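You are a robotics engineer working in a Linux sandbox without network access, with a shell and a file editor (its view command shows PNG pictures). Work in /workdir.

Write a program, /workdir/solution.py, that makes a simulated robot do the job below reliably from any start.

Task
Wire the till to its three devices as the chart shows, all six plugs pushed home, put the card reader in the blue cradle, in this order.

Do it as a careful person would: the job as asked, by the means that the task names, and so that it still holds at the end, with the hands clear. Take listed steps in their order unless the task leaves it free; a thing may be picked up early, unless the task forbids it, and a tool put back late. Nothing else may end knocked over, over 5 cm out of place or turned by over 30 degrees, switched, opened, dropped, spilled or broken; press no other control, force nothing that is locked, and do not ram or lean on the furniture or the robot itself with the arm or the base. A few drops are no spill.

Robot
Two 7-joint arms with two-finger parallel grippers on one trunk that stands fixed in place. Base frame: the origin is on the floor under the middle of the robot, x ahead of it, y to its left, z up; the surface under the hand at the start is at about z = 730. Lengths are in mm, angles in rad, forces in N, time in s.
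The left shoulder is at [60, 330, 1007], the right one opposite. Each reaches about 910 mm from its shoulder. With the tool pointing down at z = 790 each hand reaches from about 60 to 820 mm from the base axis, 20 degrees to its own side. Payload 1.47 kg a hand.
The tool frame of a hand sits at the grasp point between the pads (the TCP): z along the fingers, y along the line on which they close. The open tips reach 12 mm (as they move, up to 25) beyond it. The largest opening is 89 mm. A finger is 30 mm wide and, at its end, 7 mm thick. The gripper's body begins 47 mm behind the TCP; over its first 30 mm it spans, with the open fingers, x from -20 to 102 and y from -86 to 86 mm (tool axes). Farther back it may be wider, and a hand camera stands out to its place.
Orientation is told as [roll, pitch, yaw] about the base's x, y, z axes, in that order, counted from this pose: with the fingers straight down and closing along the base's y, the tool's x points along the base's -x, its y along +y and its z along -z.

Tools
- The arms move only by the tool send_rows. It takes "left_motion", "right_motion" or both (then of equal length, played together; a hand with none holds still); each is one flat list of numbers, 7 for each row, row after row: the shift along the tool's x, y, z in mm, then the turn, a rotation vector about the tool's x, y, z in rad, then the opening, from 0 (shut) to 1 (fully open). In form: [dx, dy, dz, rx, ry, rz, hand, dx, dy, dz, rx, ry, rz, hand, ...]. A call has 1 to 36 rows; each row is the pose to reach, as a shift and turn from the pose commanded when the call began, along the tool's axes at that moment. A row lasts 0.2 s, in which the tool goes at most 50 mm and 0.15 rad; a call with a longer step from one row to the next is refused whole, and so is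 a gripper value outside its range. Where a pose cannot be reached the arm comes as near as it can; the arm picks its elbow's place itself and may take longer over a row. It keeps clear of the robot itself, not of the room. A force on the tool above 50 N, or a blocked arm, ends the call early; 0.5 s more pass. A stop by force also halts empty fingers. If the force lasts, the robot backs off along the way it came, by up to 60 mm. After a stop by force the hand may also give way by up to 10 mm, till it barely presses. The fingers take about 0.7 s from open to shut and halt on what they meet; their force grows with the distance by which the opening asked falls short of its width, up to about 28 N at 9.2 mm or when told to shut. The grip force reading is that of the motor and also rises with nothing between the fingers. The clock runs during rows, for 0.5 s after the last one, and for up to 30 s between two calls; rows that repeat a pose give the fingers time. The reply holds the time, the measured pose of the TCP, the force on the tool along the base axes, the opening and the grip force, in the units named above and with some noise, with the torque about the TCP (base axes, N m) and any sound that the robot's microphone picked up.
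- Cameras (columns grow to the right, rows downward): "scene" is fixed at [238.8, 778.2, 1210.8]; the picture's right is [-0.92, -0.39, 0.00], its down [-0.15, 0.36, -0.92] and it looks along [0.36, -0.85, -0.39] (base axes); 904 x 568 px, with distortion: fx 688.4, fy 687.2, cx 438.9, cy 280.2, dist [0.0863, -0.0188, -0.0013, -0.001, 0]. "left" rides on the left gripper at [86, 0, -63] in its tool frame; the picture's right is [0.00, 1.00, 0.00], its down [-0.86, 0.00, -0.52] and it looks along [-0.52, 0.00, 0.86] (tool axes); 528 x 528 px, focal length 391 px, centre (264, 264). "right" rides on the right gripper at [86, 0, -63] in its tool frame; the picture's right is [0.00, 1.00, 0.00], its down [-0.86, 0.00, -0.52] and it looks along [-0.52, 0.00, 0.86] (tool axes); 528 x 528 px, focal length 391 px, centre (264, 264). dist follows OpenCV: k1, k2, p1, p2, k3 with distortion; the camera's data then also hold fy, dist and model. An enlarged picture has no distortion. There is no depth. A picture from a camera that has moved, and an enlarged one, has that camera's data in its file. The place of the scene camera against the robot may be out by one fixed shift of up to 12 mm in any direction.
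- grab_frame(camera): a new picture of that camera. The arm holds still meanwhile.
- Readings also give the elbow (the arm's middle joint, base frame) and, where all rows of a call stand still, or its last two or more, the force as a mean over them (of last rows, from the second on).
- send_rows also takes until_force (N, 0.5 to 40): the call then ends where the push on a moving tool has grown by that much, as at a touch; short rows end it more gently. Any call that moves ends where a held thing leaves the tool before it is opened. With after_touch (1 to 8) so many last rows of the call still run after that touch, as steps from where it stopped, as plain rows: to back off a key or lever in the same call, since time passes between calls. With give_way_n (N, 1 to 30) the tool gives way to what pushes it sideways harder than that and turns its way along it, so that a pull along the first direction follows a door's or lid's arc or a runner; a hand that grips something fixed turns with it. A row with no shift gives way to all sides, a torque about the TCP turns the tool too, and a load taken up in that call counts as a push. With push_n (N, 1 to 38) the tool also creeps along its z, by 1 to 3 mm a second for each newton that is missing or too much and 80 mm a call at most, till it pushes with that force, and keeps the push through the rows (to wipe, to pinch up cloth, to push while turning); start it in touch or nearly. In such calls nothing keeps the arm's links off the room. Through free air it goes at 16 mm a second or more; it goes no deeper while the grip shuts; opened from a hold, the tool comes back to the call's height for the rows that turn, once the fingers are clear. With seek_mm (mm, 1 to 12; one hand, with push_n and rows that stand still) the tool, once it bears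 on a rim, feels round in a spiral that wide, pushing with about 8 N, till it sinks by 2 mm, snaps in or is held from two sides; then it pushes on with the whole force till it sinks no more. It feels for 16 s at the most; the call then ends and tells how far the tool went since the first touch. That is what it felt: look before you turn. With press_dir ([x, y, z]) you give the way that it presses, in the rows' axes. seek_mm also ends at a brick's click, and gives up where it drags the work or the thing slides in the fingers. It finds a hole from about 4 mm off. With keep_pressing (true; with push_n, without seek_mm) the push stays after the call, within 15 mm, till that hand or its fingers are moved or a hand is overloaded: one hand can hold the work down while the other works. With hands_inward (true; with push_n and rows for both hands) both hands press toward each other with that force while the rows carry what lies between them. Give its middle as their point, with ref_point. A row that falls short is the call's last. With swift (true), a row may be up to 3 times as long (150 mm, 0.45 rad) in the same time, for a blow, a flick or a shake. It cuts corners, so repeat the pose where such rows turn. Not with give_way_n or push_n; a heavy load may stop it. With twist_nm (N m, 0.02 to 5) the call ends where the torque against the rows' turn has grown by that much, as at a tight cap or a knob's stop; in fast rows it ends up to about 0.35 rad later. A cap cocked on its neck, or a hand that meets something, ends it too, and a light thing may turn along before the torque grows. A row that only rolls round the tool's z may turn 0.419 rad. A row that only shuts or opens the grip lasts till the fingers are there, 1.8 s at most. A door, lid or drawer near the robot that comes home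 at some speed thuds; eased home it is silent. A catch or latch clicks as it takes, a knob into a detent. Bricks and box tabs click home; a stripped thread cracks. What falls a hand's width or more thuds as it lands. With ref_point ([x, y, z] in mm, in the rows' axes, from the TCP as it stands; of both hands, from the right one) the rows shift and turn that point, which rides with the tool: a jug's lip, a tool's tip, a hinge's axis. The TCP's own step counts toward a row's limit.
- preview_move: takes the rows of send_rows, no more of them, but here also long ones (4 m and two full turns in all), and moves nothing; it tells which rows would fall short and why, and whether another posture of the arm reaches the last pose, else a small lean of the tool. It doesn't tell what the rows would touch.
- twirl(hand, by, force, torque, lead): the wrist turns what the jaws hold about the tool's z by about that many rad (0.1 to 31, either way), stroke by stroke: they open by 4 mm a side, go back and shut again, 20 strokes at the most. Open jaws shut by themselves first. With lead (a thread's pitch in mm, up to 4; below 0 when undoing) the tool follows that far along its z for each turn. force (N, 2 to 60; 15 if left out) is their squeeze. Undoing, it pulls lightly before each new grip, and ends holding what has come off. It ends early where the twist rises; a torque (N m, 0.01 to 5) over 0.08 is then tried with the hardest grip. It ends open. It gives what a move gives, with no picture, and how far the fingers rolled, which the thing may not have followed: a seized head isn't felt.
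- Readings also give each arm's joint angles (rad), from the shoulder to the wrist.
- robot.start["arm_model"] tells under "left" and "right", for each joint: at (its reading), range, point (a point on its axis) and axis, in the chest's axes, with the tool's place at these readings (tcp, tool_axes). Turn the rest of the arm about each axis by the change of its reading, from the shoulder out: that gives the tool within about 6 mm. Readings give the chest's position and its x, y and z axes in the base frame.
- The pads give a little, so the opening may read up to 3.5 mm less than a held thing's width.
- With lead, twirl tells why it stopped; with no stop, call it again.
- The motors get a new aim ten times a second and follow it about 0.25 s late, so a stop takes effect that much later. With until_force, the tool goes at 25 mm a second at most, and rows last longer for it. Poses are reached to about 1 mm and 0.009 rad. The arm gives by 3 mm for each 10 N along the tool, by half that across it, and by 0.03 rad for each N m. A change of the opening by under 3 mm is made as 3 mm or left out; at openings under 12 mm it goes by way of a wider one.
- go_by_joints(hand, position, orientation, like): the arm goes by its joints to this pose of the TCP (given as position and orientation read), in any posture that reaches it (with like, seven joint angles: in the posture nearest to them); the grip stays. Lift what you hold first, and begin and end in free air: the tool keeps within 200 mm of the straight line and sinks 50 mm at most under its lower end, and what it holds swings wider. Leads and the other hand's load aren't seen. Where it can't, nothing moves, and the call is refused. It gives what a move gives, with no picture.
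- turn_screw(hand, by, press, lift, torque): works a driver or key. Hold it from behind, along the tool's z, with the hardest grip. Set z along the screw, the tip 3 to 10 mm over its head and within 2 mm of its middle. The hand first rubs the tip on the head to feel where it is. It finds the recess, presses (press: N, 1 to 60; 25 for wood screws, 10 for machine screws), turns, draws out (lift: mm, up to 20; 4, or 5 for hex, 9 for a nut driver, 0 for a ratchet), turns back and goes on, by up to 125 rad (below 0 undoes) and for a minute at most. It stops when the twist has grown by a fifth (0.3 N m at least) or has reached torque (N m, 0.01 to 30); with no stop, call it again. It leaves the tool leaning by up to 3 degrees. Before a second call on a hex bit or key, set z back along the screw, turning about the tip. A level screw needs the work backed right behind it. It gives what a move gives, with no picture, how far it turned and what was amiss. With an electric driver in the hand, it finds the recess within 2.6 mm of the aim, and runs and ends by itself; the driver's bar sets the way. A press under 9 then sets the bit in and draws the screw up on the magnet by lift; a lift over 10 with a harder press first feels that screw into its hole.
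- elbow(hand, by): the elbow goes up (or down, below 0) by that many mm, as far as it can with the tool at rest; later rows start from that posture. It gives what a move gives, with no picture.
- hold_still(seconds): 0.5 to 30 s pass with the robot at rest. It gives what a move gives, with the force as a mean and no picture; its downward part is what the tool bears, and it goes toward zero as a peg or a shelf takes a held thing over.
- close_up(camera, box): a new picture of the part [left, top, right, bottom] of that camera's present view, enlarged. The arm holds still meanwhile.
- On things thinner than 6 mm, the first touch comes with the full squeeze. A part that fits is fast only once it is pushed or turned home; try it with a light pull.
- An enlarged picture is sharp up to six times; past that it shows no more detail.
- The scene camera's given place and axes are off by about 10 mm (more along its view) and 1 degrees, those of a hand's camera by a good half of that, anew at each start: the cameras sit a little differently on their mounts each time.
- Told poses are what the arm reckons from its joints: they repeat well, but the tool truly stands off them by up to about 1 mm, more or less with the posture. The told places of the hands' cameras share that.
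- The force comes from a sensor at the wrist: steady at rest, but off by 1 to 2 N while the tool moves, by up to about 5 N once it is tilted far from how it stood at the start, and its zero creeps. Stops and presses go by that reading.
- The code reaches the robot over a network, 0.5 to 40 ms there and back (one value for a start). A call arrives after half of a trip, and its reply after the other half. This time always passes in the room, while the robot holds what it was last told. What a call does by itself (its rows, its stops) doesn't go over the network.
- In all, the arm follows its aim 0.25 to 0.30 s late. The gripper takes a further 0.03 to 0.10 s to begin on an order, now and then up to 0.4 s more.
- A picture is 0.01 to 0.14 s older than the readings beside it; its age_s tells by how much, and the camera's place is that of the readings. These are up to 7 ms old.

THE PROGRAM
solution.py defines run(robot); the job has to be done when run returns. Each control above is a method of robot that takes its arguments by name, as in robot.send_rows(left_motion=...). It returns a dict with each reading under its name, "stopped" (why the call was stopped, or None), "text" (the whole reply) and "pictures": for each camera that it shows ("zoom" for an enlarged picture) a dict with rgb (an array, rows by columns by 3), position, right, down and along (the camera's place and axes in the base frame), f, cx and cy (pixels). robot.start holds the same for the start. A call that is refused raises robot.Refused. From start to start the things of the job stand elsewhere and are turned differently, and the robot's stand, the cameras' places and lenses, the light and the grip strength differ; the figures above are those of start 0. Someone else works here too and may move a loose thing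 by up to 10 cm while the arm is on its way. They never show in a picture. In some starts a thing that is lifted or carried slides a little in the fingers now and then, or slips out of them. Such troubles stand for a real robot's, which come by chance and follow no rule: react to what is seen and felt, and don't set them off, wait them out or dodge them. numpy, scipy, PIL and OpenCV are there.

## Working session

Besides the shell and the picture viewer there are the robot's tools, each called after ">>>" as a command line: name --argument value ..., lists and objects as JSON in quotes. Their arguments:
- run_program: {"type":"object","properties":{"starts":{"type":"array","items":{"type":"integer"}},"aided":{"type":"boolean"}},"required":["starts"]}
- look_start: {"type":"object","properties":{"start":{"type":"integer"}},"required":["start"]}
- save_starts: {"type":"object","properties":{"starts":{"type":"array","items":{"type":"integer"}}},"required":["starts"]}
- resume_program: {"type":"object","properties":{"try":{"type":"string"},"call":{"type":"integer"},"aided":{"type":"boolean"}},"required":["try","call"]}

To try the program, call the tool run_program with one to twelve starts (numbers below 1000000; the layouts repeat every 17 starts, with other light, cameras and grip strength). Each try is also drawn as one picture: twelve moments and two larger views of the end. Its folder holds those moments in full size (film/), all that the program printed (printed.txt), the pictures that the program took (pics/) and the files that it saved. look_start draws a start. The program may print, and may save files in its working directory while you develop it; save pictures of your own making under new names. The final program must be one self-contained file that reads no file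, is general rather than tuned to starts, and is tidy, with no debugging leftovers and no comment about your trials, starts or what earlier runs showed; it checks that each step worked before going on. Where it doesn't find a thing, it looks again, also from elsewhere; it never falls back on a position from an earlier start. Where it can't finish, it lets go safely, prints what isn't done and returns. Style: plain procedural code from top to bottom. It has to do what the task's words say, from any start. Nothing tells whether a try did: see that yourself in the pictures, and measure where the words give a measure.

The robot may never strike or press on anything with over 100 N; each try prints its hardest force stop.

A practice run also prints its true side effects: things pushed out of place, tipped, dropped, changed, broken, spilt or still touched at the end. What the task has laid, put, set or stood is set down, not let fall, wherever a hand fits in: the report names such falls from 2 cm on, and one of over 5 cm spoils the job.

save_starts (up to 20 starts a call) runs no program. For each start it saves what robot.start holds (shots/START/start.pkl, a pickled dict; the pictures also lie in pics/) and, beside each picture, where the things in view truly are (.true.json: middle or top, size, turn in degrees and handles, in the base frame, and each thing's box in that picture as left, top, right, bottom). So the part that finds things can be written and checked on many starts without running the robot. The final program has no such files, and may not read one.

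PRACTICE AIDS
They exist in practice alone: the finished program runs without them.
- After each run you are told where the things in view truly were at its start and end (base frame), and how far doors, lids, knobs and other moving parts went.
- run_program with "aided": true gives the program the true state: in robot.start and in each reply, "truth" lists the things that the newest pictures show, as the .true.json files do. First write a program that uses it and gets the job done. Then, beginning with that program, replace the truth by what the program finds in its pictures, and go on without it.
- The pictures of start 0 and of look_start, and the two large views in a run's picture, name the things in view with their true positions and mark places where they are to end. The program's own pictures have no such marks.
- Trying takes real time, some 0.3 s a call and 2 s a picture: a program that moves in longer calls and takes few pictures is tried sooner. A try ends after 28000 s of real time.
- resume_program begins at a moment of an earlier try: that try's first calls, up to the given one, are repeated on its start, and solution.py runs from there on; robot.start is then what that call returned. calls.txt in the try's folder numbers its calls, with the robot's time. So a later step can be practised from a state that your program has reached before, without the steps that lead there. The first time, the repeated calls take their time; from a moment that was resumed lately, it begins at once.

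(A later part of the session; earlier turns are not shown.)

```bash
cd /workdir && cat src/g_b_order.py src/g_c_plugs.py src/g_d_reader.py
```

```text
# ---------------------------------------------------------------- the order of the work
# Moves are thought through on a sketch of the counter in complex numbers, from the origin. An end of
# a lead is (middle, direction); a layout has the end for each of SOCKETS; `under` holds the pairs
# (lower, upper) of leads that cross; a step is (which end, where to, whether it is lifted). Costs are
# in about the effort of moving a plug once more.

def sketched(pose):
    return complex(*np.round(pose[0] - state["origin"])[:2]), complex(*np.round(pose[1][:2, 0], 2))


@functools.cache
def seat(index):
    return complex(-PLUG_LENGTH / 2, SOCKET_ROW[SOCKETS[index]]), 1 + 0j


def on_axis(end, *lengths):
    return end[0] + end[1] * np.array(lengths)


def gap(points, others):
    return np.abs(np.subtract.outer(points, others)).min()


def bent_cable(length, ends):
    """The curve that a springy cable takes between two plugs; it grows where it would not reach."""
    first, last = (on_axis(end, -25)[0] for end in ends)
    share = (np.arange(50) + 0.5) / 50
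    headings = np.pi + np.angle(ends[0][1]) * (1 - share) + (np.pi + np.angle(ends[1][1])) * share
    waves = np.array([share * (1 - share), share * (1 - share) * (1 - 2 * share)])
    for _ in range(8):
        links = np.exp(1j * headings) * max(length, 1.15 * abs(last - first)) / len(share)
        miss, slopes = last - first - links.sum(), waves @ (1j * links)
        change = np.linalg.lstsq([slopes.real, slopes.imag], [miss.real, miss.imag], rcond=None)[0] @ waves
        headings += change / max(1.0, 2 * np.abs(change).max())
    return first + np.cumsum(links) + miss * share


def sketch_course(lead, ends):
    """Points along a lead from tip to tip: as it was seen, or else as it is likely to lie."""
    if (lead, ends) not in state["courses"]:
        state["courses"][lead, ends] = bent_cable(LEADS[SOCKETS[2 * lead][0]]["cable"], ends)
    return np.r_[on_axis(ends[0], 24, 12, 0, -9, -17), state["courses"][lead, ends], on_axis(ends[1], -17, -9, 0, 12, 24)]


def bars(end, index):
    """Whether a loose plug takes the room that the hand needs before a socket."""
    points = on_axis(end, -25, 0, 25) - seat(index)[0]
    return np.any((np.abs(points.imag) < 42) & (points.real > -85))


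@functools.cache
def own_trouble(index, before, after):
    """What a move of one end of a lead costs for that lead itself."""
    lead, goal, mate = index // 2, after[index % 2], after[1 - index % 2]
    mate_seated = mate == seat(index ^ 1)
    stretch = abs(on_axis(goal, -25)[0] - on_axis(mate, -25)[0]) / LEADS[SOCKETS[index][0]]["cable"]
    span = (after[0][0] - after[1][0]).imag
    overhang = FREE_STRETCH[0, 0] - sketch_course(lead, after).real.min()
    return (np.interp(stretch, [0.78, 0.92, 1.0, 1.5], [0, 0.7, 2.0, 6.0]) * (1 + 5 * mate_seated) + np.interp(span, [-40, 60, 130], [5.0, 1.2, 0])
            + max(overhang, 0) / 150 + 4 * (goal == seat(index) and not mate_seated and bars(mate, index)))


@functools.cache
def mutual_trouble(index, before, after, lifted, other, their_ends, beneath):
    """What may go wrong with another lead when one end moves, and whether the two cross afterwards."""
    start, goal = before[index % 2], after[index % 2]
    old, new, theirs = sketch_course(index // 2, before), sketch_course(index // 2, after), sketch_course(other, their_ends)
    loose = [end for number, end in enumerate(their_ends) if end != seat(2 * other + number)]
    corners = [on_axis(start, -20)[0]] + [complex(min(end[0].real, -75) - 20, end[0].imag) for end in (start, goal)] + [on_axis(goal, -20)[0]]
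    way = np.interp(np.linspace(0, 3, 50), [0, 0.5, 2.5, 3], corners)
    passes_over = gap(way, theirs) < 8
    cost = np.interp(gap(on_axis(start, -15, 0), theirs), [22, 45], [1.0 * lifted, 0])
    cost += np.interp(gap(on_axis(goal, -15, 0), theirs), [18, 30], [1.0, 0])
    swept = np.r_[old, new[::-1], way[::-1]] if index % 2 == 0 else np.r_[old, way, new[::-1]]
    for end in loose:
        if abs(np.angle((swept - end[0]) * np.roll(swept - end[0], 1).conj()).sum()) > 3:
            passes_over |= gap(end[0], way) < 60
            cost += np.interp(gap(end[0], way), [20, 45], [2.0, 3.0])
        else:
            nearness = [np.interp(gap(on_axis(end, -15, 0, 20), course), [5, 35], [2.5, 0]) for course in (np.r_[new, way], old)]
            cost += max(nearness[0] - 0.7 * nearness[1], 0)
        cost += 4 * (bars(end, index) if goal == seat(index) else gap(on_axis(end, -25, 0, 25), on_axis(goal, -25, 0, 25)) < 40)
    if beneath and lifted:
        must_part = SOCKETS[index][0] == "blue" or SOCKETS[2 * other][0] == "blue"
        buried = np.interp(gap(on_axis(start, 12, -10, -30), theirs), [15, 50], [1, 0])
        cost += 0.7 + buried * (8 - 2 * len(loose)) + passes_over * (10 if must_part else 2 + 1.5 * len(loose))
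    crossing = gap(new, theirs) < 12
    return cost + 0.2 * crossing * len(loose), crossing


def after_step(layout, under, step):
    """The trouble that a step brings, and the layout and crossings that it leaves."""
    index, goal, lifted = step
    lead, moved = index // 2, layout[:index] + (goal,) + layout[index + 1:]
    before, after = layout[2 * lead:2 * lead + 2], moved[2 * lead:2 * lead + 2]
    total = own_trouble(index, before, after)
    for other in {0, 1, 2} - {lead}:
        cost, crossing = mutual_trouble(index, before, after, lifted, other, layout[2 * other:2 * other + 2], (lead, other) in under)
        total += 1.4 * cost
        if not crossing:
            under = under - {(lead, other), (other, lead)}
        elif (lead, other) not in under:
            under = under | {(other, lead)}
    return total, moved, under


def series_cost(sketch, steps, limit=np.inf):
    """What a series of steps costs; the sum is given up once it passes `limit`."""
    layout, under = sketch["layout"], sketch["under"]
    total = 0.0 if steps[0] in sketch["ready"] else 20.0
    for step in steps:
        index = step[0]
        total += sketch["efforts"][step] if step[1] != seat(index) else 20 * (layout[index] in sketch["awkward"])
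        trouble, layout, under = after_step(layout, under, step)
        total += trouble
        if total > limit:
            return np.inf
    return total


def needful(steps):
    """The series without the steps of a plug that come after its push into the socket."""
    return [step for number, step in enumerate(steps) if (step[0], seat(step[0]), True) not in steps[:number]]


def varied(steps, shifts, dice):
    """The series with a step put elsewhere, dropped or aimed elsewhere, or with one more."""
    steps, place, kind = list(steps), dice.randrange(len(steps)), dice.random()
    index, goal, _ = steps[place]
    if kind < 0.25 and shifts[index]:
        steps.insert(dice.randint(0, place), dice.choice(shifts[index]))
    elif kind < 0.5 or goal == seat(index):
        steps.insert(dice.randrange(len(steps)), steps.pop(place))
    elif kind < 0.65:
        del steps[place]
    else:
        steps[place] = min(dice.choices(shifts[index], k=dice.choice((1, 6))), key=lambda step: abs(step[1][0] - goal[0]))
    return varied(needful(steps), shifts, dice) if dice.random() < 0.3 else needful(steps)


def rate_first_steps(sketch):
    """The steps that can be made now, each with the cost of the best series found that begins with it.

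    The series are found by annealing; the first round goes on from the one that was planned last.
    """
    pushes = [(index, seat(index), True) for index, end in enumerate(sketch["layout"]) if end != seat(index)]
    shifts = {push[0]: [step for step in sketch["efforts"] if step[0] == push[0]] for push in pushes}
    dice, rated, best, least = random.Random(0), {}, None, np.inf
    for attempt in range(2 * len(pushes)):
        known = [step for step in state["series"] if attempt == 0 and (step in sketch["efforts"] or step in pushes)]
        steps = needful(known + dice.sample(pushes, len(pushes)))
        cost = series_cost(sketch, steps)
        for heat in np.geomspace(0.3 if known else 3.0, 0.05, 900 * len(pushes)):
            if cost < least:
                best, least = steps, cost
            trial = varied(steps, shifts, dice)
            trial_cost = series_cost(sketch, trial, cost + heat * dice.expovariate(1.0))
            if trial_cost < np.inf:
                steps, cost = trial, trial_cost
                rated[steps[0]] = min(cost, rated.get(steps[0], np.inf))
    state["series"] = best
    print('  series', round(least, 2), ' '.join('BBRRYY'[i] + '12'[i % 2] + ('' if g == seat(i) else '(%d,%d)' % (g[0].real, g[0].imag)) + '~' * (not l) for i, g, l in best), set(sketch['under']))  #D
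    for first in sketch["ready"]:
        rests = [best] + [best[:number] + best[number + 1:] for number, step in enumerate(best) if step in shifts[first[0]]]
        rated[first] = min([series_cost(sketch, needful([first] + rest)) for rest in rests] + [rated.get(first, np.inf)])
    return sorted(((rated[first], first) for first in sketch["ready"]), key=lambda pair: pair[0])


def sketch_scene(scene):
    """The layout and the crossings as they were seen; a plug that was not seen counts as seated."""
    layout = tuple(seat(index) if socket in state["seated"] or socket not in scene["ends"] else sketched(scene["ends"][socket])
                   for index, socket in enumerate(SOCKETS))
    state["courses"], under = {}, set()
    own_trouble.cache_clear()
    mutual_trouble.cache_clear()
    for lead, colour in enumerate(LEADS):
        if colour in scene["courses"]:
            state["courses"][lead, layout[2 * lead:2 * lead + 2]] = (scene["courses"][colour][::6] - state["origin"]) @ [1, 1j, 0]
    for (lead, colour), (other, their_colour) in itertools.permutations(enumerate(LEADS), 2):
        if scene["covering"].get((colour, their_colour), 0) > max(scene["covering"].get((their_colour, colour), 0), 1.2):
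            under.add((lead, other))
    return {"layout": layout, "under": frozenset(under), "efforts": {}, "ready": {}, "awkward": set()}


# ---------------------------------------------------------------- plans for the plugs

def plug_grips(scene, plug):
    """Low grips where the table beside the plug is bare, high ones to pass over cables."""
    width = LEADS[plug["colour"]]["width"]
    low = 1.2 + (SOCKET_HEIGHT - PLUG_HEIGHT / 2) * (plug["socket"] in state["ajar"])
    styles = [(-7.0, low, 0.17, 0, 0.0), (-7.0, low, 0.33, 0, 0.6), (-7.0, low, 0.17, 1, 1.0), (-15.0, low, 0.17, 0, 1.5),
              (8.0, low, 0.1, 0, 0.6), (0.0, low + 4.5, 0.0, 0, 1.0), (0.0, low + 4.0, 0.12, 0, 1.3)]
    return grips(scene, plug, plug["pose"], width, (width + 18, width + 9), styles)


def cable_grips(scene, plug):
    """Ways to take the cable a little behind a plug."""
    course = scene["courses"].get(plug["colour"], [])[::-1 if SOCKETS.index(plug["socket"]) % 2 else 1]
    found = []
    for run in range(25, min(len(course) - 12, 190), 10):
        pose = course[run], turned(heading(course[run - 12] - course[run + 12]))
        found += grips(scene, plug, pose, 4.0, (24.0,), [(0.0, 0.3, lean, 0, run / 100 + 2 * lean) for lean in (0.0, 0.12)])
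        if len(found) > 8:
            break
    return found


def in_the_open(pose):
    """Whether a plug left at this pose is clear of the devices and of the counter's edges."""
    place = pose[0] - state["origin"]
    return FREE_STRETCH[0, 0] + 45 < place[0] < -65 and FREE_STRETCH[0, 1] + 70 < place[1] < FREE_STRETCH[1, 1] - 70


def plan_insert(scene, plug, home):
    firm = [grip for grip in plug["grips"] if grip["style"][0] < 0]
    plan = cheapest(firm, [shifted(home, np.array([-70, 0, 25])), home], fixed_boxes(DEVICE_BOXES + BORDER_BOXES))
    return plan and dict(plan, do=insert_plug, thing=plug)


def plan_shift(scene, plug, spot):
    """Lay a plug down elsewhere: out of the way, turned round or within the other hand's reach."""
    plan = cheapest(plug["grips"][:6], [spot], obstacles(scene, plug))
    return plan and dict(plan, do=shift_plug, thing=plug, spot=spot)


def plan_pull(scene, plug, spot):
    """Draw a plug that the fingers cannot get at into the open, by its cable."""
    plans, draw = [], spot[0] - plug["pose"][0]
    for grip in plug["cable grips"]:
        pose = compose(grip["tool"], grip["hold"])
        if pose[0][0] + draw[0] > state["origin"][0] + FREE_STRETCH[0, 0] + 10:
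            plans.append(cheapest([grip], [shifted(pose, draw / 2), shifted(pose, draw)], obstacles(scene, plug)))
    plan = min(filter(None, plans), key=lambda plan: plan["cost"], default=None)
    return plan and dict(plan, do=pull_plug, thing=plug, spot=spot)


def add_steps(sketch, scene, plug):
    """Enter what can be done with a plug: the effort of each shift, and for steps open now their planner and goal."""
    pose, home, index = plug["pose"], seated_pose(plug["socket"]), SOCKETS.index(plug["socket"])
    effort = 1.0 + state["shifts"].count(plug["socket"])
    moves = []
    for x, y in itertools.product((-100.0, -145.0, -190.0), np.arange(-450.0, 500.0, 30.0)) if plug["grips"] else []:
        spot = state["origin"] + [x, y, PLUG_HEIGHT / 2], np.eye(3)
        distance = np.linalg.norm(spot[0] - pose[0])
        if 35 - 60 * angle_between(pose[1], spot[1]) < distance < 330:
            moves.append((effort + distance / 1000, plan_shift, spot))
    if not plug["grips"] or plug["covered"] or setbacks(pose[0], None) > 1:
        plug["cable grips"] = cable_grips(scene, plug)
        hemmed_in = pose[0][0] > state["origin"][0] - 25
        back, slants = (np.pi, [0.0]) if hemmed_in else (heading(-pose[1][:, 0]), [0.0, -0.5, 0.5, -1.0, 1.0])
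        moves += [(effort + abs(length - 80) / 300 + abs(slant), plan_pull, shifted(pose, length * turned(back + slant)[:, 0]))
                  for length, slant in itertools.product(range(50, 190, 15), slants)]
    for cost, planner, spot in moves:
        step = index, sketched(spot), planner is plan_shift
        if in_the_open(spot):
            sketch["efforts"][step] = cost
            if distance_to(patch(spot, (-35, 30), (-30, 30), 10.0), obstacles(scene, plug)) > 5:
                sketch["ready"][step] = planner, plug, spot
    if not plan_insert(scene, plug, home):
        sketch["awkward"].add(sketch["layout"][index])
    elif distance_to(patch(shifted(home, -14 * Z), (-73, 15), (-30, 30), 8.0), loose_boxes(scene, plug)) > 3:
        sketch["ready"][index, seat(index), True] = plan_insert, plug, home


def plan_plugs(scene):
    """The move that costs least, counting the moves that have to come after it."""
    sketch, best = sketch_scene(scene), None
    for plug in scene["plugs"]:
        add_steps(sketch, scene, plug)
    for cost, step in rate_first_steps(sketch) if sketch["ready"] else []:
        if best and cost > best["cost"]:
            break
        planner, plug, pose = sketch["ready"][step]
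        plan = planner(scene, plug, pose)
        if plan and (best is None or cost + 0.4 * plan["cost"] < best["cost"]):
            best = dict(plan, cost=cost + 0.4 * plan["cost"])
            print('  plan', planner.__name__, plug['socket'], (pose[0] - state['origin']).round(), plan['grip']['hand'], np.round(plan['grip']['style'], 2), round(cost, 2), round(plan['cost'], 2))  #D
    return best


# ---------------------------------------------------------------- plans for the reader

def reader_grips(scene):
    reader = scene["reader"]
    height = max(reader["pose"][0][2] - state["table"] - READER_SIZE[2] / 2, 0.0) + 11.5
    styles = [(along * (1 - 2 * flip), height, lean, flip, abs(along) / 50 + lean)
              for flip in (0, 1) for lean in (0.0, 0.17, 0.33, 0.48) for along in (0.0, -22.0, 22.0)]
    return grips(scene, reader, reader["pose"], READER_SIZE[1], (80.0, 68.0), styles)


def in_the_way(scene, pose):
    """How much the reader at this pose lies on cables, or where the last plug and its cable have to go."""
    socket = state["sockets"][SOCKETS[-1]]
    needed = patch((socket - 14 * Z, np.eye(3)), (-150, 0), (-35, 300), 10.0)
    return (on_map(scene["cables"], patch(pose, (-66, 66), (-35, 35))).sum() / 20
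            + 3 * (len(state["seated"]) < len(SOCKETS) and distance_to(needed, [(pose, READER_SIZE / 2)]) < 3))


def reader_spots(scene):
    """Free places for the reader, away from the cables and the sockets; the best first."""
    reader, spots = scene["reader"], []
    boxes = obstacles(scene, reader)
    for x, y, yaw in itertools.product(np.arange(-225.0, 0, 15.0), np.arange(-500.0, -150, 15.0), np.radians(np.arange(0, 180, 30))):
        pose = state["origin"] + [x, y, READER_SIZE[2] / 2], turned(yaw)
        outline = patch(shifted(pose, -6 * Z), (-68, 68), (-38, 38), 12.0)
        if outline[:, 0].min() > state["origin"][0] + FREE_STRETCH[0, 0] - 5 and distance_to(outline, boxes) > 3:
            remoteness = (y + 500) / 150 + max(x + 105, 0) / 100 + np.linalg.norm(pose[0] - reader["pose"][0]) / 400
            spots.append((in_the_way(scene, pose) + remoteness, pose))
    return sorted(spots, key=lambda spot: spot[0])


def plan_reader_aside(scene, lengthwise=False):
    """Lay the reader on a free place; `lengthwise` asks for a new one in the open, in line with the cradle."""
    best = None
    reader, ways = scene["reader"], reader_grips(scene)[:6]
    spots = reader_spots(scene)
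    if lengthwise:
        spots = [(cost, (place, axes)) for cost, (place, axes) in spots
                 if abs(axes[0, 0]) > 0.8 and place[0] < state["origin"][0] - 100 and np.linalg.norm(place - reader["pose"][0]) > 30]
    for cost, spot in spots[:40]:
        if best and cost > best["cost"]:
            break
        for grip, flip in itertools.product(ways, (0, 1)):
            goal = spot[0], spot[1] @ turned(flip * np.pi)
            turn = angle_between(goal[1], reader["pose"][1])
            total = cost + 0.2 * turn + carry_cost(grip, [goal], obstacles(scene, reader)) if turn < 2.2 else np.inf
            if total < (best["cost"] if best else np.inf):
                best = {"do": shift_reader, "thing": reader, "grip": grip, "spot": goal, "cost": total}
    return best


def pocket_pose(grip):
    """Where the reader lies in the cradle, the way round that this grip brings it."""
    return state["sockets"]["red", "cradle"] + POCKET + READER_SIZE[2] / 2 * Z, turned(grip["style"][3] * np.pi)


def plan_cradle(scene):
    boxes = fixed_boxes(DEVICE_BOXES + BORDER_BOXES)
    options = [(carry_cost(grip, [shifted(pocket_pose(grip), np.array(shift)) for shift in ([-165, 0, 26], [0, 0, 26], [0, 0, 0])], boxes), grip)
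               for grip in reader_grips(scene)]
    cost, grip = min(options + [(np.inf, None)], key=lambda option: option[0])
    return {"do": cradle_reader, "thing": scene["reader"], "grip": grip, "cost": cost} if np.isfinite(cost) else None


def plan_stowing(scene):
    """The next step toward having the reader in its cradle."""
    return scene["reader"] and (plan_cradle(scene) or plan_reader_aside(scene, lengthwise=True))


def plan_wiring(scene):
    """The next step toward having every plug in its socket."""
    for socket, pose in state["ajar"].items():
        plug = {"colour": socket[0], "socket": socket, "pose": pose}
        plan = plan_insert(scene, dict(plug, grips=plug_grips(scene, plug)), seated_pose(socket))
        if plan:
            return plan
    for plug in scene["plugs"]:
        plug["grips"] = plug_grips(scene, plug) if plug["view"] else []
    reader = scene["reader"]
    if reader and state["shifts"].count(None) < 3:
        hampered = any(not plug["grips"] and distance_to(plug["pose"][0], [reader["box"]]) < 45 for plug in scene["plugs"])
        plan = plan_reader_aside(scene) if hampered or scene["missing"] or in_the_way(scene, reader["pose"]) > 0.3 else None
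        if plan:
            return plan
    return plan_plugs(scene)
```

```bash
cd /workdir && cat src/h_do.py
```

```text
# ---------------------------------------------------------------- handling

def over_table(hand, opening):
    """Height of the fingertips' lowest corner over the table."""
    place, axes = tool_pose(hand)
    return (place + axes[:, 2] * finger_reach(opening))[2] - 15 * abs(axes[2, 0]) - state["table"]


def lower(hand, depth, force=3.0):
    """Go gently down by `depth` at most; tells whether something was touched."""
    goal = shifted(tool_pose(hand), -depth * Z)
    if depth > 14 and not move(hand, shifted(goal, 10 * Z), step=5.0, until_force=force + 1):
        return True
    move(hand, goal, step=1.5, until_force=force)
    return bool(state["reply"]["stopped"])


def let_go(hand, opening):
    """Open the fingers and draw them off the way they came."""
    set_fingers(hand, opening)
    move(hand, backed(tool_pose(hand), 20), step=5.0, until_force=8.0)
    move(hand, backed(tool_pose(hand), 50))
    state["load"] = None


def set_down(hand, opening):
    """Lower what the hand holds until it rests, and let go."""
    if grip_width(hand) > 2:
        lower(hand, max(over_table(hand, grip_width(hand)), 0) + 3)
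    let_go(hand, opening)


def hover(grip):
    """Bring the hand over its grip with the fingers ready, and take a picture."""
    hand, above = grip["hand"], backed(grip["tool"], HOVER)
    if not (travel(hand, above, grip["wrist"]) or move(hand, above)):
        return None
    return look(hand)


def reaimed(grip, pose):
    """The same grip on a thing that has been seen more exactly, or None if it has been moved."""
    along, height, lean, flip = grip["style"]
    tool = grip_pose(pose, grip["width"], along, height, lean, flip)
    print('  reaim', (tool[0] - grip['tool'][0]).round(1), round(angle_between(tool[1], grip['tool'][1]), 3))  #D
    if np.linalg.norm(tool[0] - grip["tool"][0]) > 10 or angle_between(tool[1], grip["tool"][1]) > 0.3:
        return None
    return dict(grip, tool=tool, hold=compose(inverse(tool), level(pose)))


def reach_down(grip):
    """Bring the open fingers down round a thing; a low grip takes its height from a touch of the table."""
    hand, height = grip["hand"], grip["style"][1]
    move(hand, backed(grip["tool"], HOVER - 25), opening=grip["opening"], rest=2)
    move(hand, backed(grip["tool"], 35), step=20.0)
    if not move(hand, backed(grip["tool"], 7), step=5.0, until_force=4.0):
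        return False
    if height > CABLE_HEIGHT:
        return move(hand, grip["tool"], step=2.0, until_force=4.0) or tool_pose(hand)[0][2] < grip["tool"][0][2] + 2.5
    move(hand, shifted(grip["tool"], 4 * Z), step=2.0, until_force=4.0)
    touched = lower(hand, over_table(hand, grip["opening"]) + 3.5)
    error = over_table(hand, grip["opening"])
    print('  touch', touched, round(error + state['table'], 1))  #D
    if touched and abs(state["table"] + error - state["origin"][2] - 0.5) < 3:
        state["table"] += error
    move(hand, shifted(tool_pose(hand), (height + 0.8) * Z))
    return error < 6


def take_plug(plug, grip):
    """Pick a plug up by its sides; gives the grip as it turned out, or None."""
    colour, view = plug["colour"], hover(grip)
    if view is None:
        return None
    pose, seen = fit_plug(view, colour, plug["pose"], np.diag([4, 4, 0.2, 0.03, 0.05, 0.15]))
    if plug["socket"] in state["ajar"]:
        pose = pose[0], plug["pose"][1]
    check_truth(colour + ' plug', pose, seen)  #D
    grip = reaimed(grip, pose) if seen > 0.4 else None
    if grip is None:
        return None
    hand = grip["hand"]
    if reach_down(grip):
        state["load"] = grip
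        width = set_fingers(hand, 0.0)
        print('  width', width)  #D
        if width > grip["width"] + 1.2 and over_table(hand, width) < CABLE_HEIGHT:
            set_fingers(hand, grip["opening"])
            move(hand, shifted(tool_pose(hand), 4.5 * Z))
            width = set_fingers(hand, 0.0)
        if -3.0 < width - grip["width"] < 1.2:
            if grip["style"][1] < CABLE_HEIGHT:
                pose = shifted(pose, along_sight(view, pose[0], state["table"] + PLUG_HEIGHT / 2))
            grip["hold"] = compose(inverse(tool_pose(hand)), level(pose))
            return grip
    let_go(hand, grip["opening"])
    return None


def still_held(grip):
    return abs(grip_width(grip["hand"]) - grip["width"] + 1) < 3


def held_pose(grip):
    return compose(tool_pose(grip["hand"]), grip["hold"])


def carry(grip, poses, step=25.0):
    """Take the held thing through these poses, stopping if it catches or slips out."""
    for pose in poses:
        goal = holding(grip, pose)
        if not (move(grip["hand"], goal, step=step, until_force=CARRY_FORCE) and still_held(grip)):
            return False
    return True


def way_to(grip, goal, height, back):
    """Poses that lift the held thing to `height`, keep it `back` from the devices and end over the goal."""
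    start, limit = held_pose(grip), state["origin"][0] - back
    up = np.array([start[0][0], start[0][1], state["table"] + height])
    poses = [(up, start[1])]
    if up[0] > limit + 5:
        poses.append((np.r_[limit, up[1:]], start[1]))
    return poses + [(np.array([min(goal[0][0], limit), goal[0][1], up[2]]), goal[1])]


def see_in_hand(grip, colour, view):
    """Measure how the plug has slid or tipped between the fingers; tells whether it was seen."""
    tool, (place, axes) = tool_pose(grip["hand"]), grip["hold"]
    expected = compose(tool, (place * [1, 0, 1], axes))
    sight = unit((expected[0] - camera_pose(view)[0]) @ expected[1])
    spread = np.diag([0.0, 0.3, 0.0, 0.01, 0.2, 0.01])
    spread[:3, 0], spread[:3, 2] = 5.0 * np.cross(sight, Y), 0.2 * sight
    pose, seen = fit_plug(view, colour, expected, spread, flanks=False)
    print('  in hand', (pose[0] - expected[0]).round(2), cv2.Rodrigues(expected[1].T @ pose[1])[0].ravel().round(3), seen)  #D
    if seen > 0.25:
        grip["hold"] = compose(inverse(tool), pose if angle_between(pose[1], expected[1]) > 0.045 else (pose[0], expected[1]))
    return seen > 0.25


def creep(hand, shift):
    """A small step on from the pose last commanded; gives the force on the tool afterwards."""
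    row = [*(tool_pose(hand)[1].T @ shift).tolist(), 0.0, 0.0, 0.0, state["opening"][hand] / FULL_OPENING]
    return np.array(act("send_rows", **{hand + "_motion": row})[hand + "_ft_force"])


def press(grip, socket):
    """Step the plug ahead, giving way sideways, until it has snapped home or will go no farther.

    Tells whether it is in the hole at all, and not just bearing on the face beside it.
    """
    hand, home = grip["hand"], seated_pose(socket)[0]
    free, load, heard, touch = creep(hand, 0 * X), np.zeros(3), len(state["heard"]), np.inf
    for _ in range(40):
        load = creep(hand, np.r_[1.0, np.clip(0.12 * load[1:], -0.5, 0.5)]) - free
        depth = (held_pose(grip)[0] - home)[0]
        touch = min(touch, depth) if -load[0] > 2 else np.inf if -load[0] < 1 else touch
        snapped = "snap" in state["heard"][heard:]
        entered = snapped or socket in state["ajar"] or depth - touch > 2
        print('  press', (held_pose(grip)[0] - home).round(1), load.round(1), 'SNAP' * snapped, cv2.Rodrigues(held_pose(grip)[1])[0].ravel().round(3))  #D
        if -load[0] > (14 if snapped else PUSH_FORCE if entered else 11.5) or depth > 9 or not still_held(grip):
            break
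    creep(hand, 0.16 * load[0] * X)
    if snapped:
        state["snapped"].add(socket)
    return entered


def line_up(grip, socket):
    """Hold the plug before its socket and measure both in one picture; tells whether the push can follow."""
    hand, colour = grip["hand"], socket[0]
    if not carry(grip, [shifted(seated_pose(socket), np.array([-LEADS[colour]["tip"] - 29, 0, -1.5]))], step=5.0):
        return False
    view = look(hand, held_pose(grip)[0] + 8 * X, 70.0)
    seen = see_in_hand(grip, colour, view)
    place = find_socket([view], colour, state["sockets"][socket], 1.5)
    show_in_hand(view, grip, colour, place)  #D
    if place is not None:
        print('  socket slid', (0.7 * along_sight(view, place, state["table"] + SOCKET_HEIGHT)).round(2))  #D
        state["sockets"][socket] = place + 0.7 * along_sight(view, place, state["table"] + SOCKET_HEIGHT)
        state["origin"][0] += 0.4 * (state["sockets"][socket] - state["origin"])[0]
    return seen and clearance([holding(grip, seated_pose(socket))], grip["width"], fixed_boxes(DEVICE_BOXES)) > 2


def push_home(grip, socket):
    """Feel for the hole round where it was seen and push the plug in; tells whether it went in."""
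    hand, tip, home = grip["hand"], LEADS[socket[0]]["tip"], seated_pose(socket)
    move(hand, holding(grip, shifted(home, -(tip + 12) * X)), step=4.0, until_force=CARRY_FORCE)
    for across, up in ((0, 0), (0, 0), (0, 1.8), (0, -1.8), (1.7, 0), (-1.7, 0), (0, 3.6), (0, -3.6)):
        for gap in (7.0, 5.0, 3.0):
            move(hand, holding(grip, shifted(home, np.array([-tip - gap, across, up]))), step=2.0)
        print('  try', socket, across, up)  #D
        if press(grip, socket):
            return True
        # The face tells how far ahead the plug really is; a picture's error lies along the line of sight.
        error = (held_pose(grip)[0] - home[0])[0] + tip - 1
        grip["hold"] = compose(inverse(tool_pose(hand)), shifted(held_pose(grip), np.clip(error, -6, 6) * np.array([-1, 0, 0.5])))
        print('  face error', round(error, 1))  #D
        move(hand, shifted(tool_pose(hand), -7 * X), step=2.0, until_force=25.0)
        if not still_held(grip):
            break
    return False


def leave_in_socket(grip, socket):
    let_go(grip["hand"], grip["width"] + 16)
    return note_socket(grip["hand"], socket)


def insert_plug(plan):
    socket = plan["thing"]["socket"]
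    grip = take_plug(plan["thing"], plan["grip"])
    if grip is None:
        return False
    if socket in state["ajar"]:
        press(grip, socket)
        if socket in state["snapped"]:
            return leave_in_socket(grip, socket)
        if not move(grip["hand"], holding(grip, shifted(seated_pose(socket), -40 * X)), step=2.0, until_force=25.0):
            return leave_in_socket(grip, socket)
        state["seated"].discard(socket)
        del state["ajar"][socket]
    if carry(grip, way_to(grip, shifted(seated_pose(socket), -60 * X), 48.0, 75.0)) and line_up(grip, socket) and push_home(grip, socket):
        return leave_in_socket(grip, socket)
    if still_held(grip) and held_pose(grip)[0][0] > state["origin"][0] - 100:
        carry(grip, [shifted(held_pose(grip), (state["origin"][0] - 110 - held_pose(grip)[0][0]) * X)])
    set_down(grip["hand"], grip["opening"])
    return False


def shift_plug(plan):
    grip = take_plug(plan["thing"], plan["grip"])
    if grip is None:
        return False
    arrived = carry(grip, way_to(grip, plan["spot"], 42.0, 75.0))
    set_down(grip["hand"], grip["opening"])
    return arrived


def pull_plug(plan):
    grip, colour = plan["grip"], plan["thing"]["colour"]
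    pose = compose(grip["tool"], grip["hold"])
    view = hover(grip)
    if view is None:
        return False
    points = patch(pose, (-12, 12), (-9, 9), 1.0)
    cable = points[sample(tint(view, colour)[1].astype(np.float32), pixels(view, points[None]))[0] > 0.5]
    grip = reaimed(grip, (cable.mean(axis=0), pose[1])) if len(cable) > 40 else None
    if grip is None:
        return False
    hand, drawn = grip["hand"], False
    if reach_down(grip):
        state["load"] = grip
        if 0.5 < set_fingers(hand, 0.0) < 6:
            start = shifted(tool_pose(hand), 4 * Z)
            drawn = move(hand, start) and move(hand, shifted(start, plan["spot"][0] - plan["thing"]["pose"][0]), step=5.0, until_force=CARRY_FORCE)
    let_go(hand, grip["opening"])
    return drawn


def take_reader(reader, grip):
    """Pick the reader up by its sides; gives the grip as it turned out, or None."""
    view = hover(grip)
    if view is None:
        return None
    pose, match = fit_reader(view, reader["pose"], np.array([4, 4, 3, 0.06, 0.06, 0.1]))
    check_truth('card reader', pose, match)  #D
    grip = reaimed(grip, pose) if match > 0.3 else None
    if grip is None:
        return None
    hand = grip["hand"]
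    if reach_down(grip):
        state["load"] = grip
        set_fingers(hand, 0.0)
        if still_held(grip):
            grip["hold"] = compose(inverse(tool_pose(hand)), pose)
            return grip
    let_go(hand, grip["opening"])
    return None


def see_reader_in_hand(grip):
    """Measure how the reader has slid or tipped between the fingers, if its top can be made out."""
    view, best_match = look(grip["hand"]), 0.33
    expected = held_pose(grip)
    for slide, drop, pitch in itertools.product((0.0, -9.0, 9.0), (0.0, -7.0), (0.0, -0.2, 0.2, -0.4, 0.4)):
        pose, match = fit_reader(view, nudged(expected, np.array([slide, 0, drop, 0, pitch, 0])), np.array([6, 1, 3, 0.02, 0.1, 0.02]))
        print('  reader in hand', (pose[0] - expected[0]).round(1), cv2.Rodrigues(expected[1].T @ pose[1])[0].ravel().round(3), round(match, 2))  #D
        if match > best_match:
            grip["hold"], best_match = compose(inverse(tool_pose(grip["hand"])), pose), match
        if match > 0.42:
            break


def put_back(grip, pose):
    """Return the reader to where it was taken from, over the cables and plugs, and set it down."""
    if still_held(grip):
        height = max(held_pose(grip)[0][2] + 5 - state["table"], READER_SIZE[2] / 2 + 37)
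        if carry(grip, way_to(grip, level(pose), height, 77.0)):
            carry(grip, [(np.r_[pose[0][:2], state["table"] + height], level(pose)[1])])
    set_down(grip["hand"], grip["opening"])


def shift_reader(plan):
    grip = take_reader(plan["thing"], plan["grip"])
    if grip is None:
        return False
    rise = max(plan["thing"]["pose"][0][2] - plan["spot"][0][2], 0.0) + 20
    arrived = carry(grip, way_to(grip, plan["spot"], READER_SIZE[2] / 2 + rise, 75.0) + [shifted(plan["spot"], 20 * Z)])
    set_down(grip["hand"], grip["opening"])
    return arrived


def lies_in_cradle(hand):
    """Whether the reader is seen lying flat on the floor of the cradle's pocket."""
    floor = state["sockets"]["red", "cradle"] + POCKET
    travel(hand, looking_at(floor + 28 * Z, 250, 0.8, 0.0))
    pose = find_reader([look(hand)], floor[:2] - 90, floor[:2] + 90, [floor[2] - state["table"]])
    if pose is None:
        return False
    offset = pose[0] - floor - READER_SIZE[2] / 2 * Z
    print('  in cradle?', offset.round(1), pose[1][:, 2].round(3))  #D
    return bool(np.all(np.abs(offset) < [10, 7, 4]) and pose[1][2, 2] > np.cos(0.07))


def lay_in_pocket(grip, pocket):
    """Lower the reader from over the pocket, lined up anew if it bears on the rim; tells whether it got down."""
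    for _ in range(3):
        see_reader_in_hand(grip)
        if not carry(grip, [shifted(pocket, 23 * Z)]):
            break
        lower(grip["hand"], 27.0)
        print('  lowered', (held_pose(grip)[0] - pocket[0]).round(1))  #D
        if held_pose(grip)[0][2] < pocket[0][2] + 4.5:
            return True
        carry(grip, [shifted(pocket, 27 * Z)])
    return False


def cradle_reader(plan):
    grip = take_reader(plan["thing"], plan["grip"])
    if grip is None:
        return False
    start, pocket = held_pose(grip), pocket_pose(grip)
    over = shifted(pocket, 27 * Z)
    if np.linalg.norm(start[0] - pocket[0]) < 50:
        arrived = carry(grip, [(np.r_[start[0][:2], max(over[0][2], start[0][2] + 5)], start[1]), over])
    else:
        before = shifted(over, -165 * X)
        arrived = carry(grip, way_to(grip, before, max(start[0][2] - state["table"] + 15, READER_SIZE[2] / 2 + 37), 77.0))
        if arrived:
            see_reader_in_hand(grip)
            arrived = carry(grip, [before, over])
    if arrived and lay_in_pocket(grip, pocket):
        let_go(grip["hand"], READER_SIZE[1] + 14)
        state["stowed"] = lies_in_cradle(grip["hand"])
    else:
        put_back(grip, start)
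    return state["stowed"]


# ---------------------------------------------------------------- the job

def perform(plan):
    """Carry out a plan and remember a failure. If a plug was heard to come out, all are due for a look and a push."""
    print('DO', plan['do'].__name__, plan['thing'].get('colour', ''), plan['thing'].get('socket', ''), plan['grip']['hand'], np.round(plan['grip']['style'], 2), plan['thing']['pose'][0].round(), plan['spot'][0].round() if 'spot' in plan else '', 'call', state['calls'])  #D
    done = plan["do"](plan)
    print('RESULT', done)  #D
    if not done:
        state["setbacks"].append((compose(plan["grip"]["tool"], plan["grip"]["hold"])[0], plan["grip"]["hand"]))
    if "spot" in plan:
        state["shifts"].append(plan["thing"].get("socket"))
    if "pop" in state["heard"]:
        inspect(state["seated"])
        state["ajar"] = {socket: seated_pose(socket) for socket in state["seated"]} | state["ajar"]
    state["heard"] = ""


def not_home():
    return [socket for socket in SOCKETS if socket not in state["seated"] or socket in state["ajar"]]


def work():
    """Look, plan one step and do it, until a last look shows the job done or nothing more can be tried."""
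    idle = 0
    for _ in range(45):
        scene = survey()
        if (state["stowed"] and not not_home()) or idle == 2:
            return
        plan = plan_wiring(scene) if not_home() else plan_stowing(scene)
        idle = 0 if plan else idle + 1
        if plan:
            perform(plan)


def run(robot):
    state.clear()
    state.update(robot=robot, reply=robot.start, opening=dict.fromkeys(SIDE, FULL_OPENING), table=730.0, busy="left",
                 camera_fix={}, lens={}, wood={}, seated=set(), snapped=set(), ajar={}, stowed=False, heard="",
                 setbacks=[], shifts=[], series=[], load=None)
    start_debug()  #D
    try:
        if find_devices():
            work()
        else:
            print("Not done: the till's sockets were not found.")
    except robot.Refused as refusal:
        print("The robot refused a move:", refusal)
        if state["load"]:
            set_down(state["load"]["hand"], state["load"]["opening"])
    for hand in SIDE:
        rest(hand)
    for colour, device in not_home():
        print(f"Not done: the {colour} plug is not home in the {device}.")
    if not state["stowed"]:
        print("Not done: the card reader is not in its cradle.")
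    elif not not_home():
        print("The till is wired and the card reader lies in its cradle.")
```

```bash
cd /workdir && cat src/y_debug.py src/d_sockets.py tlib.py t28.py ed.py
```

```text
import time, pickle  #D
def trace(control, arguments):  #D
    r = state["reply"]; hand = arguments.get('hand') or ('left' if 'left_motion' in arguments else 'right' if 'right_motion' in arguments else state.get('last_hand', 'left')); state['last_hand'] = hand; state['calls'] = state.get('calls', 0) + 1  #D
    extra = [l for l in r['text'].split('\n') if 'heard' in l or 'went since' in l or 'short' in l]  #D
    opts = {k: v for k, v in arguments.items() if k in ('until_force', 'push_n', 'seek_mm')}  #D
    if control != 'hold_still': print(f"   {r['time_s']:.0f} {hand[0]} {control[:4]} {r[hand + '_position']} {r[hand + '_orientation']} F{r[hand + '_ft_force']} w{r[hand + '_gripper_width']} j3,7 {r[hand + '_joint angles'][2]},{r[hand + '_joint angles'][6]} {opts or ''} {(r['stopped'] or '')[:110]} {extra or ''}")  #D
import builtins  #D
def print(*a):  #D
    line = ' '.join(str(b) for b in a)  #D
    if 'logfile' in state: state['logfile'].write(line + '\n'); state['logfile'].flush()  #D
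    if 'logfile' not in state or line.startswith(('Not done', 'The ')): builtins.print(line)  #D
def start_debug():  #D
    state['logfile'] = open('log.txt', 'w'); state['n'] = 0; state['truth'] = []; state['t0'] = time.time(); robot = state['robot']  #D
    for name in ('grab_frame', 'close_up'):  #D
        def wrapped(f=getattr(robot, name), **k):  #D
            r = f(**k); state['calls'] = state.get('calls', 0) + 1; state['truth'] = r.get('truth', []); return r  #D
        setattr(robot, name, wrapped)  #D
def keep(name, image, data):  #D
    state['n'] = state.get('n', 0) + 1; name = f"d{state['n']:02d}_{name}"; print('  saved', name, 'real', round(time.time() - state.get('t0', 0)))  #D
    cv2.imwrite(name + '.jpg', np.clip(image, 0, 255).astype('u1')[:, :, ::-1])  #D
    slim = lambda v: {k: (x.astype('u1') if k == 'rgb' else x) for k, x in v.items() if k not in ('balanced', 'grey', 'redness')}  #D
    data = dict(data, views=[slim(v) for v in data['views']], state={k: v for k, v in state.items() if k not in ('robot', 'logfile', 'lens', 'reply', 'load')}, reply={k: v for k, v in state['reply'].items() if k != 'pictures'})  #D
    pickle.dump(data, open(name + '.pkl', 'wb'))  #D
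def check_truth(name, pose, score):  #D
    T = [t for t in state.get('truth', []) if t['name'] == name]  #D
    cen = pose[0] + (pose[1][:, 0] * (LEADS[name.split()[0]]['tip'] - 10) / 2 if 'plug' in name else 0)  #D
    if T: t = min(T, key=lambda t: np.linalg.norm(cen - t['centre'])); print('  truth', name, (cen - t['centre']).round(1), round((np.degrees(heading(pose[1][:, 0])) - t['yaw'] + 90) % 360 - 180, 1), t['centre'], t['tilt'], round(score, 2))  #D
def show_scene(scene, views):  #D
    low, high = state['origin'][:2] + FREE_STRETCH + [[-30, 0], [0, 0]]; grid = table_grid(low, high, 1.0, 4.0)  #D
    nearest = np.argmin([np.abs(grid[..., 1] - v['told'][0][1]) + 1e4 * ~in_picture(v, pixels(v, grid)) for v in views], axis=0)  #D
    im = np.ascontiguousarray(sum(sample(v['rgb'], pixels(v, grid)) * (nearest == i)[..., None] for i, v in enumerate(views)).astype('u1'))  #D
    for t in scene['plugs'] + ([scene['reader']] if scene['reader'] else []):  #D
        (p, R), h = t['box']; q = p + np.array([[1, 1, 0], [1.3, 0, 0], [1, -1, 0], [-1, -1, 0], [-1, 1, 0]]) * (h + 3) @ R.T  #D
        cv2.polylines(im, [(q[:, :2] - low)[:, ::-1].round().astype('i4')], True, (0, 255, 0))  #D
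    for c in scene['courses'].values(): im[tuple(np.clip((c[::5, :2] - low).round().astype(int), 0, np.array(im.shape[:2]) - 1).T)] = 255  #D
    state['im'] = im[::-1, ::-1] if 'logfile' not in state else None  #D
    print('  covering', {a[0] + '<' + b[0]: round(float(v), 1) for (a, b), v in scene['covering'].items() if v > 0.05})  #D
    print('SCENE', len(views), [(p['colour'][0], *(p['pose'][0] - state['origin']).round().astype(int).tolist(), round(np.degrees(heading(p['pose'][1][:, 0]))), round(float(p['score']), 2)) for p in scene['plugs']])  #D
    if 'logfile' in state: keep('scene', im[::-1, ::-1], dict(views=views))  #D
def show_in_hand(view, grip, colour, place):  #D
    im = view['rgb'].astype('u1').copy(); pose = held_pose(grip); v, u = np.mgrid[0:528:2, 0:528:2]  #D
    near = np.hypot(u - pixels(view, pose[0])[0], v - pixels(view, pose[0])[1]) < 190; sp = np.c_[u[near], v[near]][::3]  #D
    gap = passing(colour, pose, camera_pose(view)[0], rays(view, sp))[0]; im[tuple(sp[np.abs(gap) < .12].T[::-1])] = (0, 255, 0)  #D
    if place is not None:  #D
        h = np.array(LEADS[colour]['hole']) / 2; cv2.polylines(im, [pixels(view, place + np.array([[0, a * h[0], b * h[1]] for a, b in ((1, 1), (1, -1), (-1, -1), (-1, 1))])).round().astype('i4')], True, (0, 255, 255))  #D
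    print('  cam in tool', compose(inverse(tool_pose(grip['hand'])), view['told'])[0].round(2), (cv2.Rodrigues(CAMERA_AXES.T @ tool_pose(grip['hand'])[1].T @ view['told'][1])[0].ravel() * 1000).round(1))  #D
    check_truth(colour + ' plug', pose, 0); keep('hand', im[::-1, ::-1], dict(views=[view], grip=grip, colour=colour))  #D
# ---------------------------------------------------------------- sockets

def socket_layers(colour, across, up, blur):
    """Shares of hole, rim and face at these offsets from a socket's middle."""
    lead = LEADS[colour]
    distance = box_distance(np.stack([across, up], axis=-1), np.array(lead["hole"]) / 2, lead["corner"])
    hole, within_rim = special.ndtr(-distance / blur), special.ndtr((SOCKET_RIM - distance) / blur)
    return np.stack([hole, within_rim - hole, 1 - within_rim], axis=-1)


def socket_patch(colour, step, margin):
    half = np.round((np.array(LEADS[colour]["hole"]) / 2 + margin) / step).astype(int)
    return np.meshgrid(np.arange(-half[0], half[0] + 1) * step, np.arange(-half[1], half[1] + 1) * step)


def socket_templates(colour, step, blur, margin):
    """The socket's look on a dark, a grey and a light face."""
    layers = socket_layers(colour, *socket_patch(colour, step, margin), blur)
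    return [(layers @ [0, 1, face]).astype(np.float32) for face in (0.1, 0.45, 1.1)]


def likeness(image, template, grain):
    """Normalised correlation round each pixel; contrast below `grain` counts for little."""
    size = template.shape[::-1]
    kernel = template - template.mean()
    spread = cv2.blur(image * image, size) - cv2.blur(image, size) ** 2
    product = cv2.filter2D(image, -1, kernel / np.linalg.norm(kernel))
    return product / np.sqrt(template.size * (np.maximum(spread, 0) + grain ** 2))


def face_grid(x, across, up):
    return np.stack(np.broadcast_arrays(x, across[None, :], up[:, None]), axis=-1)


def find_till(views):
    """Sweep an upright plane through the room for the till's three sockets; gives the middle one's place."""
    step = 1.25
    across, up = np.arange(-500, 760, step), np.arange(725, 785, step)
    templates = {colour: socket_templates(colour, step, 0.8, 4.0)[-1] for colour in LEADS}
    best_score, best_place = 0.0, None
    for x in np.arange(520, 840, 3.0):
        scores = {colour: np.zeros((len(up), len(across))) for colour in LEADS}
        for view in views:
            seen = np.flatnonzero(in_picture(view, pixels(view, face_grid(x, across, up[[len(up) // 2]])))[0])
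            if len(seen) > 40:
                part = slice(seen[0], seen[-1])
                strip = sample(view["grey"], pixels(view, face_grid(x, across[part], up)))
                for colour in LEADS:
                    scores[colour][:, part] += np.maximum(likeness(strip, templates[colour], 5.0), 0) ** 6
        together = np.prod([np.roll(scores[colour], -round(SOCKET_ROW[colour, "till"] / step), axis=1) for colour in LEADS], axis=0)
        row, column = np.unravel_index(together.argmax(), together.shape)
        if together[row, column] > best_score:
            best_score, best_place = together[row, column], np.array([x, across[column], up[row]])
    print('till', best_place, round(best_score ** (1 / 3), 2))  #D
    return best_place if best_score > 0.5 else None


def socket_misfit(view, colour, middle):
    """What a socket's pattern at this place leaves unexplained in a picture."""
    across, up = socket_patch(colour, 0.2, 2.0)
    spots = pixels(view, middle + across[..., None] * Y + up[..., None] * Z)
    pixel = np.linalg.norm(middle - camera_pose(view)[0]) / view["f"]
    values = ndimage.map_coordinates(view["grey"], spots.reshape(-1, 2).T[::-1], order=1, mode="nearest", output=float)
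    layers = socket_layers(colour, across, up, 0.1 + 0.7 * pixel).reshape(-1, 3)
    levels = np.linalg.lstsq(layers, values, rcond=None)[0]
    return (values - layers @ levels) / (np.linalg.norm(values - values.mean()) + 100)


def find_socket(views, colour, guess, depth_spread):
    """A socket's middle, within some mm of the guess, from the pictures that show it; or None."""
    step = 0.2
    offsets = np.arange(-16, 16, step)
    near = np.abs(offsets) < 7
    grid = face_grid(guess[0], guess[1] + offsets, guess[2] + offsets)
    shown, places = [], []
    for view in views:
        blur = 0.2 + 0.7 * np.linalg.norm(guess - camera_pose(view)[0]) / view["f"]
        face = sample(view["grey"], pixels(view, grid))
        scores = np.max([likeness(face, template, 3.0) for template in socket_templates(colour, step, blur, 2.0)], axis=0)
        scores *= near[:, None] & near & in_picture(view, pixels(view, grid), 10)
        if scores.max() > 0.7:
            shown.append(view)
            places.append(grid[np.unravel_index(scores.argmax(), scores.shape)])
    if not shown:
        return None
    start = np.median(places, axis=0)

    def misfit(shift):
        return np.r_[np.concatenate([socket_misfit(view, colour, start + shift) for view in shown]), 0.03 * shift[0] / depth_spread]

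    fit = least_squares(misfit, np.zeros(3), xtol=1e-3, ftol=1e-5, max_nfev=20)
    print('socket', colour, (start + fit.x).round(2), (start + fit.x - guess).round(2), len(shown), round(float(np.sqrt(2 * fit.cost / len(shown))), 2))  #D
    return start + fit.x


def find_devices():
    """Look along the counter with both hands, set their cameras right and find the row of sockets."""
    views = {hand: [] for hand in SIDE}
    for distance, elevation, reach in ((350, 0.68, 680), (300, 0.85, 720)):
        for hand in SIDE:
            for y, yaw in ((330, 0.15), (200, -0.3), (120, 0.2), (30, -0.35)):
                target = np.array([reach, 80 + SIDE[hand] * y, 780])
                travel(hand, looking_at(target, distance, elevation, SIDE[hand] * yaw))
                views[hand].append(look(hand))
            state["lens"][hand], state["camera_fix"][hand] = views[hand][0], calibrate_camera(views[hand])
            print('fix', hand, np.round(state["camera_fix"][hand], 2))  #D
        if any(fix is None for fix in state["camera_fix"].values()):
            continue
        every = views["left"] + views["right"]
        middle = find_till(every)
        if middle is None:
            continue
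        offsets = {colour: SOCKET_ROW[colour, "till"] * Y for colour in LEADS}
        found = {colour: find_socket(every, colour, middle + offsets[colour], 5.0) for colour in LEADS}
        if all(place is not None for place in found.values()):
            middle = np.mean([found[colour] - offsets[colour] for colour in LEADS], axis=0)
            state["origin"] = middle - SOCKET_HEIGHT * Z
            state["table"] = state["origin"][2]
            state["sockets"] = {socket: middle + offset * Y for socket, offset in SOCKET_ROW.items()}
            return True
    return False


import pickle,glob,time,sys
for f in sorted(glob.glob('/workdir/src/[a-y]_*.py')): exec(open(f).read())
def load(d): return pickle.load(open(d+'/log.pkl','rb'))
def setup(L,pre='far'):
    state['camera_fix']={}
    for l in L: l['v']=as_view(l['hand'],l['pic'])
    for h in SIDE: state['camera_fix'][h]=calibrate_camera([l['v'] for l in L if l['name']==pre+h])
def truth(L,name): return [t for t in L[-1]['r']['truth'] if t['name']==name]
def rect(v,o,a,b,na,nb,s,grid=10,gam=.7):
    A,B=np.meshgrid(np.arange(-na,na,s),np.arange(-nb,nb,s))
    im=sample(v['rgb'],pixels(v,np.array(o,float)+A[...,None]*np.array(a)+B[...,None]*np.array(b))); im=(255*(im/255)**gam).astype('u1')
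    if grid:
        for g in np.arange(-(na//grid)*grid,na,grid):
            u=int(round((g+na)/s)); im[::6,u]=(0,255,0); cv2.putText(im,'%g'%g,(u,10),0,.35,(255,0,255))
        for g in np.arange(-(nb//grid)*grid,nb,grid):
            u=int(round((g+nb)/s)); im[u,::6]=(0,255,0); cv2.putText(im,'%g'%g,(0,u),0,.35,(255,0,255))
    return im
def save(ims,n,name='v/a.png'):
    ims=list(ims)
    while len(ims)%n: ims.append(ims[0]*0)
    cv2.imwrite(name,np.vstack([np.hstack(ims[i:i+n]) for i in range(0,len(ims),n)]).astype('u1')[:,:,::-1])
import json
def pic(path):
    d=json.load(open(path[:-4]+'.json')); d['rgb']=cv2.imread(path)[:,:,::-1].copy(); return d
def runviews(d,hand): return [as_view(hand,pic(f)) for f in sorted(glob.glob(f'/workdir/runs/{d}/pics/*_{hand}.png'))[1:5]]
def restore(d,n,kind):
    D=pickle.load(open(glob.glob(f'/workdir/runs/{d}/d{n:02d}_{kind}.pkl')[0],'rb')); state.clear(); state.update(D['state']); state['reply']=D['reply']
    for v in D['views']: v['rgb']=v['rgb'].astype('f4'); v['grey']=v['rgb'].mean(2); v['redness']=v['rgb'][...,0]-v['rgb'][...,1]
    class R: start=pickle.load(open('/workdir/shots/0/start.pkl','rb'))
    state['robot']=R; state.setdefault('series',[]); state.setdefault('stowed',False)
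    return D
def first(s):
    d=sorted(glob.glob(f'/workdir/runs/00[789]_start{s}'))[0].split('/')[-1]
    D=restore(d,1,'scene'); state.update(ajar={},snapped=set(),shifts=[])
    if s==6: state['camera_fix']['right']=np.array([5.5,4.2,14,-1.3,-5.2,-9])
    return D
from tlib import *
import tlib
lines=[]
tlib.print=lambda *a: lines.append(' '.join(map(str,a)))
for d in sorted(glob.glob('runs/01[12]_start*')):
    P=sorted((int(f.split('/')[-1].split('_')[0]),f) for f in glob.glob(d+'/pics/*.png') if 'zoom' not in f and 'scene' not in f)
    restore(d[5:],1,'scene')
    for n,f in P:
        if n==0 or json.load(open(f[:-4]+'.json'))['position'][2]>875: continue
        v=as_view(f.split('_')[-1][:-4],pic(f)); tool=compose(v['told'],inverse((CAMERA_PLACE,CAMERA_AXES)))
        lean=np.arcsin(np.linalg.norm(tool[1][:2,2])); yaw=heading(np.cross(tool[1][:,1],Z))
        c=tool[0]+21.5*tool[1][:,2]+(2.5-15*np.sin(lean))*Z
        out=[]
        for flip in (0,1):
            e=(c,turned(yaw+flip*np.pi)); lines.clear(); t=time.time()
            G=[nudged(e,np.array([s,0,dr,0,pt,0])) for s in np.arange(-60,61,4.) for dr in np.arange(-12,5,2.) for pt in np.arange(-.45,.46,.075)]
            p=fit_reader(v,G,np.array([6,1,3,.02,.1,.02]))
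            if lines: out.append(f"f{flip} {time.time()-t:.1f}s "+(f"{((p[0]-c)@e[1]).round(1)} {cv2.Rodrigues(e[1].T@p[1])[0].ravel().round(2)} " if p else 'NONE ')+' '.join(l[l.rindex(']',0,-2)+1:] for l in lines))
        sys.stdout.write(f"{d[5:]} {n} {lean:.2f} {' || '.join(out)}\n")
def sub(p,a,b):
    s=open(p).read(); assert s.count(a)==1,(p,a,s.count(a)); open(p,'w').write(s.replace(a,b))
def between(p,a,b,new):
    s=open(p).read(); i=s.index(a); j=s.index(b,i) if b else len(s); open(p,'w').write(s[:i]+new+s[j:])
```

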